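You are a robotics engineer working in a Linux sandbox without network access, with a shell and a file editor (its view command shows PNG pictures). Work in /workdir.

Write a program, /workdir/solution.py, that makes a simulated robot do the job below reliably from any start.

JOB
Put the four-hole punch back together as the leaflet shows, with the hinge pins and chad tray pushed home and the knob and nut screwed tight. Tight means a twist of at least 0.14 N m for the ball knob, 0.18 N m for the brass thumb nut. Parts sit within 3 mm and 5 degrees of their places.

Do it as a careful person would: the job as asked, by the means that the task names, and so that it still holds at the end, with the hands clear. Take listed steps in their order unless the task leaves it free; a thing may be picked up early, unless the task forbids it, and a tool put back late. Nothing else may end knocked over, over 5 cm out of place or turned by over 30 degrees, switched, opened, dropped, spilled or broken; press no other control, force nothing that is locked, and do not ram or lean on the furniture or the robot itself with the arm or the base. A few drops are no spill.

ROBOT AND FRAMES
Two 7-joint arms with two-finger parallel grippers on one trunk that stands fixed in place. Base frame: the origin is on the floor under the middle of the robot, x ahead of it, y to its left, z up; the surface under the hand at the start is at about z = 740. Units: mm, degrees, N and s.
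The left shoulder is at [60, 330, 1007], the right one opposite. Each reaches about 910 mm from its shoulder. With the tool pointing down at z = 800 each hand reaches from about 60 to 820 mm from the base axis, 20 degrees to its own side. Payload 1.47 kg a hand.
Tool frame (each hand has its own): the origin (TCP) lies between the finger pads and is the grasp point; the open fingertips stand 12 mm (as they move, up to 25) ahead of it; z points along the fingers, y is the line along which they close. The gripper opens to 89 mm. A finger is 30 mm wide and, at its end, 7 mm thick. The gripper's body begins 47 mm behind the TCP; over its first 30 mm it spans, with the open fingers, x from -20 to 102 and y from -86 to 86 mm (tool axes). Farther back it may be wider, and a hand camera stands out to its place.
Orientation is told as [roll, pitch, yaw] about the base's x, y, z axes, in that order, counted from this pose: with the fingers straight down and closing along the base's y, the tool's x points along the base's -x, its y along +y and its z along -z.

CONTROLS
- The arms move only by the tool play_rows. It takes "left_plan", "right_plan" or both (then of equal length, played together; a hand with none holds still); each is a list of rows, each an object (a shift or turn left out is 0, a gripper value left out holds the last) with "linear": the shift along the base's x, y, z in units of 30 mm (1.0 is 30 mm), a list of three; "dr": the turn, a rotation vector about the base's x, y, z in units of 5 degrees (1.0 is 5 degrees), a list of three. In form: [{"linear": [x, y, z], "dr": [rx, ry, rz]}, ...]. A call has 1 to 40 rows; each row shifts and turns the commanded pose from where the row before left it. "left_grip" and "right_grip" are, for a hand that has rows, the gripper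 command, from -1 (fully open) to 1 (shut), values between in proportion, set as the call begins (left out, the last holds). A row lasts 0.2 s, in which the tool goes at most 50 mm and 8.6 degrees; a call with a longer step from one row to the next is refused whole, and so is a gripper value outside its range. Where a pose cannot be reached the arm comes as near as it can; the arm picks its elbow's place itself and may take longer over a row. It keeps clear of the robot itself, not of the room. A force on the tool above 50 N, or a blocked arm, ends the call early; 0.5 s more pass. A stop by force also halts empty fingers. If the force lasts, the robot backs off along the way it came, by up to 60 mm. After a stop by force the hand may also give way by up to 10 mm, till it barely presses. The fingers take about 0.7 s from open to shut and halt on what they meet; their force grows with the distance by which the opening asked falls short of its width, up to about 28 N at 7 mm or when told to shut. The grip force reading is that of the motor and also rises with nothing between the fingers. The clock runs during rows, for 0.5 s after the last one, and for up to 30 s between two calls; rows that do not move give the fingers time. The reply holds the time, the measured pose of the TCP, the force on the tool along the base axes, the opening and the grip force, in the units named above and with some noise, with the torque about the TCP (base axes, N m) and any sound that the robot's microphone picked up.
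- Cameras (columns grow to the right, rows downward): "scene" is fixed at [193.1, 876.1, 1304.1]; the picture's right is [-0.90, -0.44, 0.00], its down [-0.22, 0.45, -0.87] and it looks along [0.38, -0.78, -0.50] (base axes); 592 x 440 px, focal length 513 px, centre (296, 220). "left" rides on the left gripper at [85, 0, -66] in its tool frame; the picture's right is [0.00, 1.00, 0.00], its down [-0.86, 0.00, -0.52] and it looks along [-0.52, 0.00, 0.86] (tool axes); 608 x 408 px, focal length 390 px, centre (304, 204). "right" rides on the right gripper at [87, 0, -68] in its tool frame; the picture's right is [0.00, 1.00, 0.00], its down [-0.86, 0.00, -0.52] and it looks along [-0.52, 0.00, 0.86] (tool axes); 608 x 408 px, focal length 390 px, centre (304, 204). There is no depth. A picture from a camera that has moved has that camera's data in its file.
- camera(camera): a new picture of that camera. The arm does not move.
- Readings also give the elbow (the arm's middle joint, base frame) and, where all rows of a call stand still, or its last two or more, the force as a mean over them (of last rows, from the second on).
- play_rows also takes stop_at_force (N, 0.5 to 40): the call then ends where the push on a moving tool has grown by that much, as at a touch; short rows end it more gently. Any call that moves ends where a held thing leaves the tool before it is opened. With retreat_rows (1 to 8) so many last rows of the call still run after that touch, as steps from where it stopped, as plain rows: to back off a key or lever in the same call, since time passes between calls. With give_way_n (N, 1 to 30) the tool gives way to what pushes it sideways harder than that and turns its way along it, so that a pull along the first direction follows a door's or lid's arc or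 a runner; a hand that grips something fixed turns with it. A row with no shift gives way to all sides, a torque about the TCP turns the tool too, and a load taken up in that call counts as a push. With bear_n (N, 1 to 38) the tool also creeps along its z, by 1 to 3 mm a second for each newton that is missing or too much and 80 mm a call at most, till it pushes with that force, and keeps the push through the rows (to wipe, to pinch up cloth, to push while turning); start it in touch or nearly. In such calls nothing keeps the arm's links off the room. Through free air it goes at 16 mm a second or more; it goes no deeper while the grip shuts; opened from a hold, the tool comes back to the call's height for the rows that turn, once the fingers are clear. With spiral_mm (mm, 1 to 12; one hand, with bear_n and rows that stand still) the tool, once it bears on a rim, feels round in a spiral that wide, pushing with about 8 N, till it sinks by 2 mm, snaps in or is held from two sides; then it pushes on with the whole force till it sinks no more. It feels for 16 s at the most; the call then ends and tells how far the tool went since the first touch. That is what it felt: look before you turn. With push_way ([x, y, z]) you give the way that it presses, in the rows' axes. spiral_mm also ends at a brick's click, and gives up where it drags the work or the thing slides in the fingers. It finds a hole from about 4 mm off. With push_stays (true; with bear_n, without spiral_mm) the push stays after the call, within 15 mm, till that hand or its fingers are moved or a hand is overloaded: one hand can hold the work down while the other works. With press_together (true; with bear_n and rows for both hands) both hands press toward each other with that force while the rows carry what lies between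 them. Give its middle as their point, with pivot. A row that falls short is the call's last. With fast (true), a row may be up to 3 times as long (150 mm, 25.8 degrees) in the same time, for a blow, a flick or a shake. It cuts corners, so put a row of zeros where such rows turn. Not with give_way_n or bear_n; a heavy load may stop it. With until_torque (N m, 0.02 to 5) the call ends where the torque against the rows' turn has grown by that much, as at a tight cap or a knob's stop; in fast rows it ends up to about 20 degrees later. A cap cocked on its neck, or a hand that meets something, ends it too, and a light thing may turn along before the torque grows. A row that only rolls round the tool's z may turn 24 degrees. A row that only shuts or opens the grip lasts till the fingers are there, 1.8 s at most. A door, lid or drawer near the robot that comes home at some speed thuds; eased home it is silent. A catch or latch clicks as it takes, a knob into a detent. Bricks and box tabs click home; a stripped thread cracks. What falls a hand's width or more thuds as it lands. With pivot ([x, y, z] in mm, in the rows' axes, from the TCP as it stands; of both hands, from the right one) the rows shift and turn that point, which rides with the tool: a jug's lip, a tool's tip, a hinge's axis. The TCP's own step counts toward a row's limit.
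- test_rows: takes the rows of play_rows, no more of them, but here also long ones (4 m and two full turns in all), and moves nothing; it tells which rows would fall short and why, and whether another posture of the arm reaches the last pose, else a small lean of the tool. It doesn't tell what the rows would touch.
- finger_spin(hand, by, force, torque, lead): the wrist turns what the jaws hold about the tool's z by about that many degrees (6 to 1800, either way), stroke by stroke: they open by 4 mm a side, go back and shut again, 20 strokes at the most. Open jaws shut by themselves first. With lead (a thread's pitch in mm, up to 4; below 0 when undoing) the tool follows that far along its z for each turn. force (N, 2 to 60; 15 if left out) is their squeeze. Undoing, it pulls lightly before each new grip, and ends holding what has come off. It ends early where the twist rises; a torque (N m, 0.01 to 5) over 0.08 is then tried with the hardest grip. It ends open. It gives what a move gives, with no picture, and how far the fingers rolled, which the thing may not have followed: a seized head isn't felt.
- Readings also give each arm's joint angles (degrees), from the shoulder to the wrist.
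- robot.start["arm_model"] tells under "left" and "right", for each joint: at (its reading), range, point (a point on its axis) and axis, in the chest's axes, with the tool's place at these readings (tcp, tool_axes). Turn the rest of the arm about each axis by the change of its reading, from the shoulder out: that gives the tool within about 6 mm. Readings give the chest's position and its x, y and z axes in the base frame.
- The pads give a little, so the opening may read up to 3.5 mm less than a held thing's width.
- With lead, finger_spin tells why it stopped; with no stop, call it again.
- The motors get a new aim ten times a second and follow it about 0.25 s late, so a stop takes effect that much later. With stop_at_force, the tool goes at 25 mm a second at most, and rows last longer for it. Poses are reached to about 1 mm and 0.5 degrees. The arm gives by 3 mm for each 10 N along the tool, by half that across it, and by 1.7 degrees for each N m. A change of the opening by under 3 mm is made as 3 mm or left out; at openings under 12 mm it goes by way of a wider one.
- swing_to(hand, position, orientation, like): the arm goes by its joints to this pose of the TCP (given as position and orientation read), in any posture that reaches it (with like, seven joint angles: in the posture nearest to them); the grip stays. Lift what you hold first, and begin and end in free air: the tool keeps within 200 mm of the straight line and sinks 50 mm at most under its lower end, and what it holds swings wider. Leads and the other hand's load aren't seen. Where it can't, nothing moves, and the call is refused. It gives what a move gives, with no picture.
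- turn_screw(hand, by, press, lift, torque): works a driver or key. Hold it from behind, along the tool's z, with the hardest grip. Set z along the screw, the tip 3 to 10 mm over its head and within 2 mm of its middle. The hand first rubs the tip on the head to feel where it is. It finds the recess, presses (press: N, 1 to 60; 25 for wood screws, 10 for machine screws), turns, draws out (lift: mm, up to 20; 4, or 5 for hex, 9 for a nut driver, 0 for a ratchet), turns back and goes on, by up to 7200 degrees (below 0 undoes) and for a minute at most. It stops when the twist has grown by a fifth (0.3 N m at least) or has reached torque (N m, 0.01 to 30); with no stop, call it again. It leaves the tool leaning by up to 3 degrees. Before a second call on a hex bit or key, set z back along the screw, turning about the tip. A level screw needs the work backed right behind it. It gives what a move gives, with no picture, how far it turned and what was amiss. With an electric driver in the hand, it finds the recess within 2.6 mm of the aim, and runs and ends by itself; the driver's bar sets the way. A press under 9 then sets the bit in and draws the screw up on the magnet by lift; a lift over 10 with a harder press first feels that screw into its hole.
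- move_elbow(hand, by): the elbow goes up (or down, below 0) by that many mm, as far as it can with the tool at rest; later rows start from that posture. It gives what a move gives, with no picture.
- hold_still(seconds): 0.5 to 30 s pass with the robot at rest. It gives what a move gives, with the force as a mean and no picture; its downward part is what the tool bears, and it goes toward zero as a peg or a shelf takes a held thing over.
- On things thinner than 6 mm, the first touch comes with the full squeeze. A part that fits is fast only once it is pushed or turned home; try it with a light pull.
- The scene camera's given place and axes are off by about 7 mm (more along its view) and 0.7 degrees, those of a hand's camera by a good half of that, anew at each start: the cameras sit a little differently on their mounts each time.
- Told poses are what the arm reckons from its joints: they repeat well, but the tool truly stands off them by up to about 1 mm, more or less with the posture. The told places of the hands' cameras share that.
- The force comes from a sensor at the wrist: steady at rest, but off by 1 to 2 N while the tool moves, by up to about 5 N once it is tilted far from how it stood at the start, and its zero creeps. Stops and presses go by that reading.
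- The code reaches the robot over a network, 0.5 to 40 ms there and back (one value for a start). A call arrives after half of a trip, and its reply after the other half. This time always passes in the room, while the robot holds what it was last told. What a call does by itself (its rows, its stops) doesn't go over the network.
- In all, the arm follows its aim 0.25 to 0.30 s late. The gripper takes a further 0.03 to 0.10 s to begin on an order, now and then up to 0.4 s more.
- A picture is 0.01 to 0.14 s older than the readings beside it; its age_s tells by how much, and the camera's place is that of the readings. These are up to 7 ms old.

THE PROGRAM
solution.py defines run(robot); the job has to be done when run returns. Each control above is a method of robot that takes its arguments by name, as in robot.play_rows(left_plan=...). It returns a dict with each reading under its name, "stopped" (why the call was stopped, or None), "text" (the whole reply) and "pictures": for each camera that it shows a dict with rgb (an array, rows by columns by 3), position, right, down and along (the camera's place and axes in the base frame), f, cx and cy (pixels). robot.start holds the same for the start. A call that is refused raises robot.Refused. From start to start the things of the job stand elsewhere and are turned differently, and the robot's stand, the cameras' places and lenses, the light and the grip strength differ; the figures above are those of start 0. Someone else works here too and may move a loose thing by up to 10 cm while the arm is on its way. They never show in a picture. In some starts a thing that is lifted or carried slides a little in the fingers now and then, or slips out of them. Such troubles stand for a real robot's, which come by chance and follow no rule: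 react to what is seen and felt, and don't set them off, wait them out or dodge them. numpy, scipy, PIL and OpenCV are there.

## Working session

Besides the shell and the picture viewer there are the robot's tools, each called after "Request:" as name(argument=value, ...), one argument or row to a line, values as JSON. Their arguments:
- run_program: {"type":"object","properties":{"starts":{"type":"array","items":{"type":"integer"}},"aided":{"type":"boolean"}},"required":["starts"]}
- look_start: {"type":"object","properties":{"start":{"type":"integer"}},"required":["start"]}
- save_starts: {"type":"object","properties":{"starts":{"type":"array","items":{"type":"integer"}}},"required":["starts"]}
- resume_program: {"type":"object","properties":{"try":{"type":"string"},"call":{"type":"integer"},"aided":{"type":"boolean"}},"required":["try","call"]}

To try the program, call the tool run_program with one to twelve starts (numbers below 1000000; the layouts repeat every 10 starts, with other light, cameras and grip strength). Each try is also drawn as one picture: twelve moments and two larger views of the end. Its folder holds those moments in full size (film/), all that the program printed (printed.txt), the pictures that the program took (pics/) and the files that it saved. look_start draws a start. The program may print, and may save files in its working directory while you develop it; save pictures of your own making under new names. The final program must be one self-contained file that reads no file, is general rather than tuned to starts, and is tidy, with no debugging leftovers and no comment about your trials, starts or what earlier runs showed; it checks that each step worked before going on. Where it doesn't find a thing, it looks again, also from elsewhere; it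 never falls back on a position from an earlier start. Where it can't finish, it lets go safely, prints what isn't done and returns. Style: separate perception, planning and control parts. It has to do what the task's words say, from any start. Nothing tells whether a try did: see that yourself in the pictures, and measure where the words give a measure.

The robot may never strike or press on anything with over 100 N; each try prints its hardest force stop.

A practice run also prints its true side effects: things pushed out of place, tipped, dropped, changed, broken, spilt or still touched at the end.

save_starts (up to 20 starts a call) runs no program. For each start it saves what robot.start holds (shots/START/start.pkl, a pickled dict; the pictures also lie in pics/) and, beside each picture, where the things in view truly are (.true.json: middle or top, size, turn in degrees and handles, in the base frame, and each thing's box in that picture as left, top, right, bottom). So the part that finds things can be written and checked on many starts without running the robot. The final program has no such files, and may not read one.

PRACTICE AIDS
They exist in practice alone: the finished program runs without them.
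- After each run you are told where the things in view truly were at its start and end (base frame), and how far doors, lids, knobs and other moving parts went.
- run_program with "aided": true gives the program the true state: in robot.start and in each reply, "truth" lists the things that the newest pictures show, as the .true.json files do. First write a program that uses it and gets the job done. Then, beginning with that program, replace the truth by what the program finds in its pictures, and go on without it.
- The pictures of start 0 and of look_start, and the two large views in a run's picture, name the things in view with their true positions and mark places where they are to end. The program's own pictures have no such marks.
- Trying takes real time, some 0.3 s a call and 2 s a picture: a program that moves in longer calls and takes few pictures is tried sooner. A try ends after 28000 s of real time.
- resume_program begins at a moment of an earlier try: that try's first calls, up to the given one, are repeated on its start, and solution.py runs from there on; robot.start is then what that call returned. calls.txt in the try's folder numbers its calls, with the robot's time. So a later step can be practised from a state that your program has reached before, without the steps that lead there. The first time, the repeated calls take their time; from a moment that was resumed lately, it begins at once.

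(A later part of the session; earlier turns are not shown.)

```bash
cd /workdir/dev; wc -l src/*; cat ed.py; cat build.py
```

```text
   204 src/00_geometry.py
   260 src/10_models.py
   324 src/20_vision.py
   481 src/25_scene.py
    90 src/30_reach.py
   377 src/35_plan.py
   187 src/40_arm.py
   504 src/50_job.py
    13 src/60_run.py
  2440 total
def sub(p,*pairs):
    p=[f for f in __import__('glob').glob('/workdir/dev/src/'+p+'*')+['/workdir/dev/'+p]][0]; s=open(p).read()
    for a,b in zip(pairs[::2],pairs[1::2]):
        if isinstance(a,tuple):
            i=s.index(a[0]); j=s.index(a[1],i) if a[1] else len(s); s=s[:i]+b+s[j:]
        else:
            assert a in s,(p,a); s=s.replace(a,b)
    open(p,'w').write(s)
"""build.py final | build.py MAIN.py [RUN LABEL]"""
import sys,glob,pickle,base64
src=''.join(open(f).read() for f in sorted(glob.glob('/workdir/dev/src/*.py')))
if sys.argv[1]!='final':
    st=None
    if len(sys.argv)>2:
        st=pickle.load(open(glob.glob(f'/workdir/runs/{sys.argv[2]}*')[0]+'/states.pkl','rb'))[sys.argv[3]]; print('resume at call',st['n']); st=base64.b64encode(pickle.dumps(st)).decode()
    src+=open('/workdir/dev/debug.py').read()+f'STATE={st!r}\nLABEL={sys.argv[-1]!r}\n'+open(sys.argv[1]).read()
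open('/workdir/solution.py','w').write(src.rstrip('\n')+'\n'); compile(src,'s','exec')
```

```bash
cd /workdir/dev; cat src/50_job.py src/60_run.py
```

```text
# ======================================================================================
# Control: getting about and looking round
# ======================================================================================

class Surveyor:
    """Moves the hands through free air, one at a time, and keeps the scene up to date."""

    def __init__(self, robot):
        self.link = Link(robot)
        self.arms = [Arm(self.link, name) for name in ("right", "left")]
        self.scene = self.planner = None
        self.focus = None  # where the hands last worked
        self.inspected = []  # the odd spots that were looked into in the present step

    def go(self, arm, pose, rest=2):
        for other in self.arms:
            if other is not arm:
                self.park(other)
        self.travel(arm, pose, rest)

    def travel(self, arm, pose, rest):
        arm.raise_elbow()
        for last_try in (False, True):
            poses = self.planner.route(arm, pose) if self.planner else [pose]
            if poses and (last_try or arm.could_follow(poses)):
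                arm.parked = False
                return arm.move(*poses, stride=25 if arm.load else 40, rest=rest)
            if not last_try and (poses or self.planner.clear_above(arm, arm.aim, 1)):
                arm.untangle()
        arm.give_up("has no clear way", pose)

    def park(self, arm):
        if not arm.parked:
            self.travel(arm, arm.berth, 0)
            arm.parked = True

    def look_at(self, point, span, **wishes):
        """A list with a view of the point, or an empty one if no camera can get there."""
        arm, tool = self.planner.vantage(point, span, **wishes)
        if arm is None:
            return []
        self.go(arm, tool)
        if arm.opening < 80:
            arm.open_to(89)
        return [arm.look()]

    def begin_scene(self, bed):
        self.scene = Scene(Thing(BED, bed, BED.rests[0]))
        self.planner = Planner(self.scene, self.arms)

    def explore(self):
        """Finds the bed, corrects the cameras by it, and finds all else on the table."""
        views = []
        for x, y in ((420, 110), (380, 260), (480, 40)):
            for arm in reversed(self.arms):
                self.go(arm, tool_pose((x, y * arm.reach.side, 1040), 0, 15))
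                views.append(arm.look())
                views[-1].learn_table()
            bed = spot_bed(views, USUAL_TABLE)
            if bed is None:
                continue
            self.begin_scene(bed)
            self.scene.things.append(Thing(STAND, bed @ frame(60)))
            close = []
            for arm in self.arms:
                close += self.views_of_bed(arm)
                views += self.views_of_table(arm)
            bed = calibrate(close, BED.shape, bed)
            if edge_score(BED.shape, bed, close) > 0.42:
                self.begin_scene(bed)
                return self.scene.update(views + close[::3], bed[:3, 3], np.array([380, 660]))
        raise Lost("the bed is not to be seen")

    def views_of_bed(self, arm):
        side, bed = arm.reach.side, self.scene.bed.pose
        for y, span, yaw, pitch in ((60, 330, 0, 5), (80, 260, 50, 10), (90, 240, 0, -15)):
            yield from self.look_at(carry(bed, (0, side * y, 30)), span, pitch=pitch,
                                    yaw=side * yaw, arms=[arm])

    def views_of_table(self, arm):
        side, bed = arm.reach.side, self.scene.bed.pose
        for x, y in ((-170, 110), (0, 200), (100, 290), (90, 450), (-170, 400)):
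            yield from self.look_at(carry(bed, (x, side * y, 0)), 400, arms=[arm])

    def nearer_arm(self, point):
        return min(self.arms, key=lambda arm: np.linalg.norm(point - arm.reach.shoulder))

    def views_of(self, point, span):
        """Views of a point from three sides."""
        arm = self.nearer_arm(point)
        ahead = bearing(point - arm.reach.shoulder)
        return [view for turn, pitch in ((10, 20), (40, 0), (110, 5)) for view in self.look_at(
            point, span, pitch=pitch, yaw=ahead + arm.reach.side * turn, arms=[arm])]

    def survey(self, point):
        """Looks at the table round a point, and there for the parts that are missing."""
        point = np.array([point[0], point[1], self.scene.table])
        views = self.views_of(point, 340)
        if not views:
            return
        self.scene.follow_bed(views)
        self.scene.update(views, point, 220)
        for kind in self.scene.missing():
            chart = self.scene.odd_chart(kind, views, point, 220)
            if not self.scene.look_for_lying(kind, chart):
                self.inspect(kind, self.scene.leads(chart.odd_spots(range(10, 65, 6)), 0.07)[:2])

    def inspect(self, kind, leads):
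        """Takes a closer look at the leads, till a part of that kind is found."""
        for point in leads:
            if all(np.linalg.norm((point - other)[:2]) > 15 for other in self.inspected):
                self.inspected.append(point)
                chart = self.scene.odd_chart(kind, self.views_of(point, 250), point, 60)
                for point in self.scene.leads(chart.odd_spots(range(6, 80, 4)), 0.05)[:1]:
                    if self.scene.look_for_leaning(kind, chart, point):
                        return

    def find(self, kind):
        """The loose parts of that kind; searches the whole table if none is known."""
        for x, y in ((-130, 0), (-130, 240), (80, 260), (80, 460), (-130, 480), (-280, 240),
                     (-280, 0), (-280, -240), (-130, -240), (80, -260), (80, -460), (-130, -480)):
            if self.scene.loose(kind):
                break
            self.survey(carry(self.scene.bed.pose, (x, y, 0)))
        if not self.scene.loose(kind):
            raise Lost(f"no loose {kind.name} is to be seen")
        # Seats are filled from the right, so parts far from the left arm are used up first.
        return sorted(self.scene.loose(kind), key=lambda thing: (
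            thing.spot[2, 3] < self.scene.table + 1,
            -np.linalg.norm(thing.centre - self.arms[1].reach.shoulder)))


# ======================================================================================
# Control: taking and setting down parts
# ======================================================================================

class Handler(Surveyor):
    """Picks parts up, sets them down, and gets out of trouble."""

    def line_up(self, kind, goal):
        """A part and its transfer to the goal. If need be, it is first laid down anew."""
        for _ in range(6):
            thing, plan = self.choose(self.find(kind), goal)
            if plan is None:
                self.drag(thing)
            elif plan.rest:
                self.set_down(self.pick(thing, plan), plan.put @ plan.grasp.held, plan.rest)
            else:
                return thing, plan
        raise Trouble(f"the {kind.name} does not come to lie well")

    def choose(self, things, goal):
        """The first of the things that is easy to bring to the goal, or else the easiest."""
        options = []
        for thing in things:
            plan = self.planner.transfer(thing, goal, HOPELESS)
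            if plan and plan.cost < EASY:
                return thing, plan
            options.append((plan.cost if plan else HOPELESS, thing))
        for _, thing in sorted(options, key=first):
            plan = self.planner.transfer(thing, goal, HOPELESS, self.planner.halts(thing))
            if plan:
                return thing, plan
        return things[0], None

    def drag(self, thing):
        """Slides a part out of a tight place, under the tips of shut fingers."""
        self.focus, plan = thing.centre, self.planner.drag(thing)
        if plan is None:
            self.scene.things.remove(thing)
            raise Trouble(f"no hand can bring the {thing.kind.name} there")
        arm, tool, shift = plan
        arm.open_to(0)
        self.approach(arm, shifted(tool, 30 * UP))
        arm.feel(shifted(tool, -8 * UP), 3, 1.4)
        arm.setbacks.append(tool)
        goal = shifted(arm.aim, shift - 2.5 * UP)
        arm.play(arm.rows([shifted(arm.aim, -2.5 * UP), goal], 3), stop_at_force=FIRM)
        arm.aim, arm.way_out = arm.pose, shifted(arm.pose, 30 * UP)
        self.withdraw(arm)
        self.survey(thing.centre)

    def pick(self, thing, plan):
        """Looks at the part from close by, and grips it; gives the arm."""
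        arm, offset = plan.arm, inverse(thing.pose) @ plan.pick
        self.focus = thing.centre
        arm.open_to(plan.opening)
        above = shifted(plan.pick, (120 if thing.kind.large else LIFT) * UP)
        self.go(arm, self.planner.overlook(arm, above, thing.centre))
        if not self.scene.confirms(thing, arm.look()):
            raise Trouble(f"the {thing.kind.name} is not where it was")
        tool = thing.pose @ offset
        self.approach(arm, shifted(tool, 30 * UP), rest=0)
        if arm.feel(tool, 5, 5):
            raise Trouble("the fingers met something")
        error = inverse(arm.pose) @ tool
        arm.open_to(0)
        if not -4 < arm.opening - plan.grasp.width < 2:
            arm.open_to(plan.opening)
            raise Trouble(f"the fingers missed the {thing.kind.name}")
        self.scene.things.remove(thing)
        arm.load, arm.way_out = thing, None
        arm.resting = inverse(thing.spot) @ tool @ plan.grasp.held
        error = frame(error[0, 3], 0, error[2, 3], pitch=np.degrees(error[0, 2]))
        arm.grasp, arm.held = plan.grasp, error @ plan.grasp.held
        return arm

    def approach(self, arm, pose, rest=2):
        """Goes to where close work begins, and notes that as the way out of it."""
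        self.go(arm, pose, rest)
        arm.way_out = pose

    def withdraw(self, arm):
        pose, arm.way_out = arm.way_out, None
        if pose is not None:
            arm.move(pose, stride=15, rest=2)

    def study_load(self, arm):
        """Finds how the load sits in the fingers; gives the view."""
        view = arm.look()
        arm.held = self.scene.fit_load(arm.load, arm.held, arm.grasp.pinch, view)
        return view

    def set_down(self, arm, pose, rest):
        """Carries the load to that pose on the table, and leaves it there."""
        arm.lift()
        tool = pose @ inverse(arm.grasp.held)
        self.approach(arm, shifted(tool, LIFT * UP))
        self.study_load(arm)
        if self.planner.admits(arm, pose @ inverse(arm.held)):
            tool = pose @ inverse(arm.held)
            arm.move(shifted(tool, LIFT * UP), shifted(tool, 20 * UP))
        depth = min(12, self.planner.headroom(tool, arm.opening) + 6)
        arm.feel(shifted(tool, -depth * UP), 4, 2.5)
        thing = self.let_go(arm)
        thing.pose, thing.rest = pose, rest
        self.scene.things.append(thing)
        self.withdraw(arm)

    def let_go(self, arm):
        arm.open_to(arm.opening + RELEASE_PLAY + 1)
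        thing, arm.load = arm.load, None
        return thing

    def empty_hands(self):
        """Backs out of close work, and sets down whatever is still held."""
        for arm in self.arms:
            if arm.load and not arm.holds():
                arm.load, self.focus = None, arm.pose[:3, 3]
            self.withdraw(arm)
            if arm.load:
                self.set_down(arm, self.planner.put_aside(arm), arm.load.rest)

    def take_stock(self):
        """Looks at the place where things went wrong, and on the bed for what is missing."""
        self.survey(self.focus)
        for y in (-80, 80):
            if self.scene.missing():
                self.survey(carry(self.scene.bed.pose, (-20, y, 0)))

    def stand_down(self):
        """Ends with both hands empty and away from the work."""
        for _ in range(3):
            with contextlib.suppress(Trouble):
                self.empty_hands()
                for arm in self.arms:
                    self.park(arm)
                return


# ======================================================================================
# Control: the steps of the leaflet
# ======================================================================================

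EASY, HOPELESS = 12.0, 100.0  # costs of transfers
FIRM = 14.0  # N, to push a part home without pushing the bed away

# Where to try when a part is blocked: across and along the line on which the fingers close.
ROUND_ABOUT = ([(0, 0), (1.2, 0), (-1.2, 0)], [(0, 0), (0, 1.2), (0, -1.2)], [(2.4, 0), (-2.4, 0)])
UP_AND_DOWN = [(z, 0) for z in (0, 0.5, -0.5, 1, -1, 0.25, -0.25, 1.5, -1.5, 2, -2)]
SIDE_TO_SIDE = [(0, y) for y in (0, 1.2, -1.2, 2.4, -2.4)]


class Job(Handler):
    """Fills the seats in the order of the leaflet."""

    def __init__(self, robot):
        super().__init__(robot)
        self.done = []

    def persist(self, step):
        """Does a step, and does it over after trouble."""
        self.inspected.clear()
        for arm in self.arms:
            arm.setbacks.clear()
        for attempt in range(8):
            try:
                if attempt:
                    self.recover()
                return step()
            except Trouble as trouble:
                print(f"Trouble: {trouble}.")
        raise Lost("the same step failed again and again")

    def recover(self):
        """Gets ready to go on after trouble."""
        self.empty_hands()
        if self.focus is not None:
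            self.check_next_seat()
            self.check_springs()
            self.take_stock()

    def near_focus(self, seat):
        return np.linalg.norm(self.scene.pose_of(seat)[:2, 3] - self.focus[:2]) < 70

    def check_springs(self):
        """A spring that has been knocked off is to be fitted again."""
        for seat in leaflet():
            if (seat.kind is SPRING and seat.name in self.done and self.near_focus(seat)
                    and not self.scene.fitted(seat.name.replace(SPRING.name, PIN.name))
                    and not self.looks_fitted(self.nearer_arm(self.focus), seat)):
                self.scene.things.remove(self.scene.fitted(seat.name))
                self.done.remove(seat.name)

    def check_next_seat(self):
        """A part that was lost right over its seat may have fallen into it."""
        seat = self.left_to_do()[0]
        if (seat.kind in self.scene.missing() and self.near_focus(seat)
                and not self.scene.fitted(seat.name)):
            self.scene.put_in(Thing(seat.kind, None), seat)
            if not self.looks_fitted(self.nearer_arm(self.focus), seat, seat.thread):
                self.scene.things.remove(self.scene.fitted(seat.name))

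    def left_to_do(self):
        return [seat for seat in leaflet() if seat.name not in self.done]

    def assemble(self):
        for _ in range(2 * len(leaflet())):
            if self.left_to_do():
                self.persist(self.fill_next)

    def fill_next(self):
        seat = self.left_to_do()[0]
        if not self.scene.fitted(seat.name):
            (self.start_tray if seat.kind is TRAY else self.install)(seat)
        if seat.thread:
            self.tighten(seat)
        if seat.kind is TRAY:
            self.push_tray(seat)
        self.done.append(seat.name)

    def install(self, seat):
        """Brings a part to its seat and puts it in; a knob or nut, as far as its thread."""
        goal = self.planner.goal_of(seat)
        thing, plan = self.line_up(seat.kind, goal)
        arm, way, hover = plan.arm, -unit(goal.back), shifted(plan.put, goal.back)
        twin = inverse(goal.pose) @ plan.put @ plan.grasp.held
        proud = seat.thread
        ahead = 2 * self.scene.bed.pose[:3, 0] * (seat.kind is LEVER)
        arm.open_to(plan.opening)
        self.go(arm, self.planner.overlook(arm, hover, goal.pose[:3, 3] + goal.back / 2))
        overview = arm.look()
        self.pick(thing, plan).lift()
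        self.go(arm, shifted(hover, -12 * way))
        self.study_load(arm)
        for offsets in ROUND_ABOUT:
            tool = goal.pose @ twin @ inverse(arm.held)
            if not self.planner.admits(arm, tool):
                raise Trouble(f"the {seat.name} has turned too far in the fingers")
            self.approach(arm, shifted(tool, goal.back))
            self.scene.refit(seat, [overview, self.study_load(arm)])
            self.focus = goal.pose[:3, 3]
            if self.scene.bed.evidence < -0.05:
                raise Trouble("the bed is not where it was")
            pose = shifted(self.scene.pose_of(seat) @ twin, -proud * way - ahead)
            if self.insert(arm, pose @ inverse(arm.held), way, seat.depth - proud, offsets,
                           3.5 if proud else 6):
                break
            self.withdraw(arm)
        else:
            arm.setbacks.append(plan.put)
            raise Trouble(f"the {seat.name} does not go in")
        if seat.kind is HINGE_PIN:
            arm.feel(shifted(arm.aim, 25 * way), FIRM, 1.4)
        self.scene.put_in(self.let_go(arm), seat)
        if seat.kind is LEVER:
            middle = shifted(arm.aim, ahead)
            arm.feel(shifted(middle, 10 * ahead), 8, 1.5)
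            arm.move(middle)
        arm.way_out = shifted(arm.aim, 40 * UP)
        self.withdraw(arm)
        if not self.looks_fitted(arm, seat, proud):
            self.scene.things.remove(thing)
            raise Trouble(f"the {seat.name} is not in its seat")

    def insert(self, arm, tool, way, depth, offsets, force, overshoot=12.0):
        """Leads the load along the way till the tool is at that pose; tells if it got there.

        Where it is blocked, it backs off and tries again, to the side to which it was
        pushed or else at the next offset.
        """
        sides = np.array([np.cross(way, tool[:3, 1]), tool[:3, 1]])
        offsets = list(np.array(offsets) @ sides)
        offset, short, free = offsets.pop(0), depth, None
        for _ in range(len(offsets) + 4):
            arm.move(shifted(tool, offset - (short + 3) * way))
            free = arm.force if free is None else free
            arm.feel(shifted(tool, offset + overshoot * way), force, 1.4)
            short = (tool[:3, 3] - arm.pose[:3, 3]) @ way
            push = sides @ (arm.force - free) @ sides
            if short < (2.5 if arm.load.kind in (SPRING, LEVER, STOP, TRAY) else 3.5):
                return True
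            if np.linalg.norm(push) > 1 and overshoot:
                offset = offset + 0.8 * unit(push)
            elif offsets:
                offset = offsets.pop(0)
            else:
                break
        return False

    def looks_fitted(self, arm, seat, proud=0.0):
        """Whether the part is seen in its seat, from where the hand is or from elsewhere."""
        middle = self.scene.fitted(seat.name).centre
        if self.scene.shows_fitted(seat, arm.look(), proud):
            return True
        return any(self.scene.shows_fitted(seat, view, proud) for yaw in (10, 60) for view in
                   self.look_at(middle, 220, pitch=0, yaw=arm.reach.side * yaw, arms=[arm]))

    def tighten(self, seat):
        """Turns the knob or nut, stroke by stroke, till it stands the full torque twice."""
        thing = self.scene.fitted(seat.name)
        grasp = grasps(seat.kind)[0]
        wide = grasp.width + RELEASE_PLAY
        plan = self.planner.wrench((thing.pose @ inverse(grasp.held))[:3, 3] + UP, wide, thing)
        if plan is None:
            raise Trouble(f"no hand can turn the {seat.name}")
        arm, tool, stroke = plan
        arm.open_to(wide)
        self.approach(arm, shifted(tool @ frame(yaw=stroke / 2), 30 * UP), rest=0)
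        if arm.feel(tool @ frame(yaw=stroke / 2), 5, 5):
            raise Trouble("the fingers met something")
        arm.open_to(0)
        if abs(arm.opening - grasp.width) > 3:
            arm.open_to(wide)
            raise Trouble(f"the fingers missed the {seat.name}")
        centred = shifted(arm.aim, (arm.pose[:3, 3] - arm.aim[:3, 3]) * [1, 1, 0])
        arm.open_to(wide)
        arm.move(centred)
        angle, turned = stroke / 2, 0
        stages = [(0.12, 22), (0.28, 2), (0.28, 2)]
        while stages and turned < 12 * 360:
            arm.roll(-angle, wide)
            torque, step = stages[0]
            angle, stopped = arm.roll(stroke, 0, step, until_torque=torque)
            turned += angle
            if stopped:
                stages.pop(0)
        arm.roll(stroke / 2 - angle, wide)
        self.withdraw(arm)
        if stages or not self.looks_fitted(arm, seat):
            raise Trouble(f"the {seat.name} does not screw home")

    def start_tray(self, seat):
        """Lays the tray before the bed, takes it anew, and leads it in corner first."""
        doorstep = self.planner.doorstep(seat)
        self.set_down(self.pick(*self.line_up(TRAY, doorstep)), doorstep.pose, TRAY.rests[0])
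        goal = self.planner.goal_of(seat)
        arm, way = self.pick(*self.line_up(TRAY, goal)), -unit(goal.back)
        level = arm.load.pose[2, 3] + SLOT_FLOOR + 0.4
        self.scene.refit(seat, [arm.last_view])
        mouth = self.scene.pose_of(seat) @ frame(-seat.depth)
        mouth[2, 3] = level

        def tool(depth, skew):
            return (mouth @ frame(seat.depth + depth, yaw=skew) @ frame(-seat.depth)
                    @ inverse(arm.held))

        arm.move(tool(-DOORSTEP, 0))
        arm.way_out = arm.aim
        for depth, skew, reach, offsets in ((3, 3, 10, UP_AND_DOWN), (16, 3, 9, SIDE_TO_SIDE),
                                            (seat.depth - TRAY_LEFT_OUT, 0, 8, SIDE_TO_SIDE)):
            if not self.insert(arm, tool(depth, skew), way, reach, offsets, 3, overshoot=0):
                raise Trouble(f"the {seat.name} does not go in")
            mouth = shifted(mouth, np.cross(way, np.cross(
                arm.aim[:3, 3] - tool(depth, skew)[:3, 3], way)))
        self.scene.put_in(self.let_go(arm), seat, TRAY_LEFT_OUT)
        arm.way_out = shifted(arm.aim, -30 * way)
        self.withdraw(arm)

    def push_tray(self, seat):
        """Pushes the tray home by the end of its tab, with shut fingers."""
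        tray, way = self.scene.fitted(seat.name), self.scene.bed.pose[:3, 0]
        end = carry(self.scene.pose_of(seat), (TAB_END, 0, 14))
        arm, tool = self.planner.prod(end, way, tray)
        if arm is None:
            raise Trouble(f"no hand can push the {seat.name}")
        self.approach(arm, shifted(tool, -(TRAY_LEFT_OUT + 12) * way))
        arm.open_to(0)
        arm.feel(shifted(tool, 25 * way), FIRM, 2)
        short = (tool[:3, 3] - arm.pose[:3, 3]) @ way
        self.withdraw(arm)
        tray.pose = shifted(self.scene.pose_of(seat), -short * way)
        if short > 2.5 and not self.looks_fitted(arm, seat):
            raise Trouble(f"the {seat.name} does not go home")


def run(robot):
    job = Job(robot)
    try:
        job.persist(job.explore)
        job.assemble()
    except Lost as reason:
        print(f"Giving up: {reason}.")
    finally:
        job.stand_down()
        left = ", ".join(seat.name for seat in job.left_to_do())
        print(f"Not done: {left}." if left else "The punch is assembled.")
```

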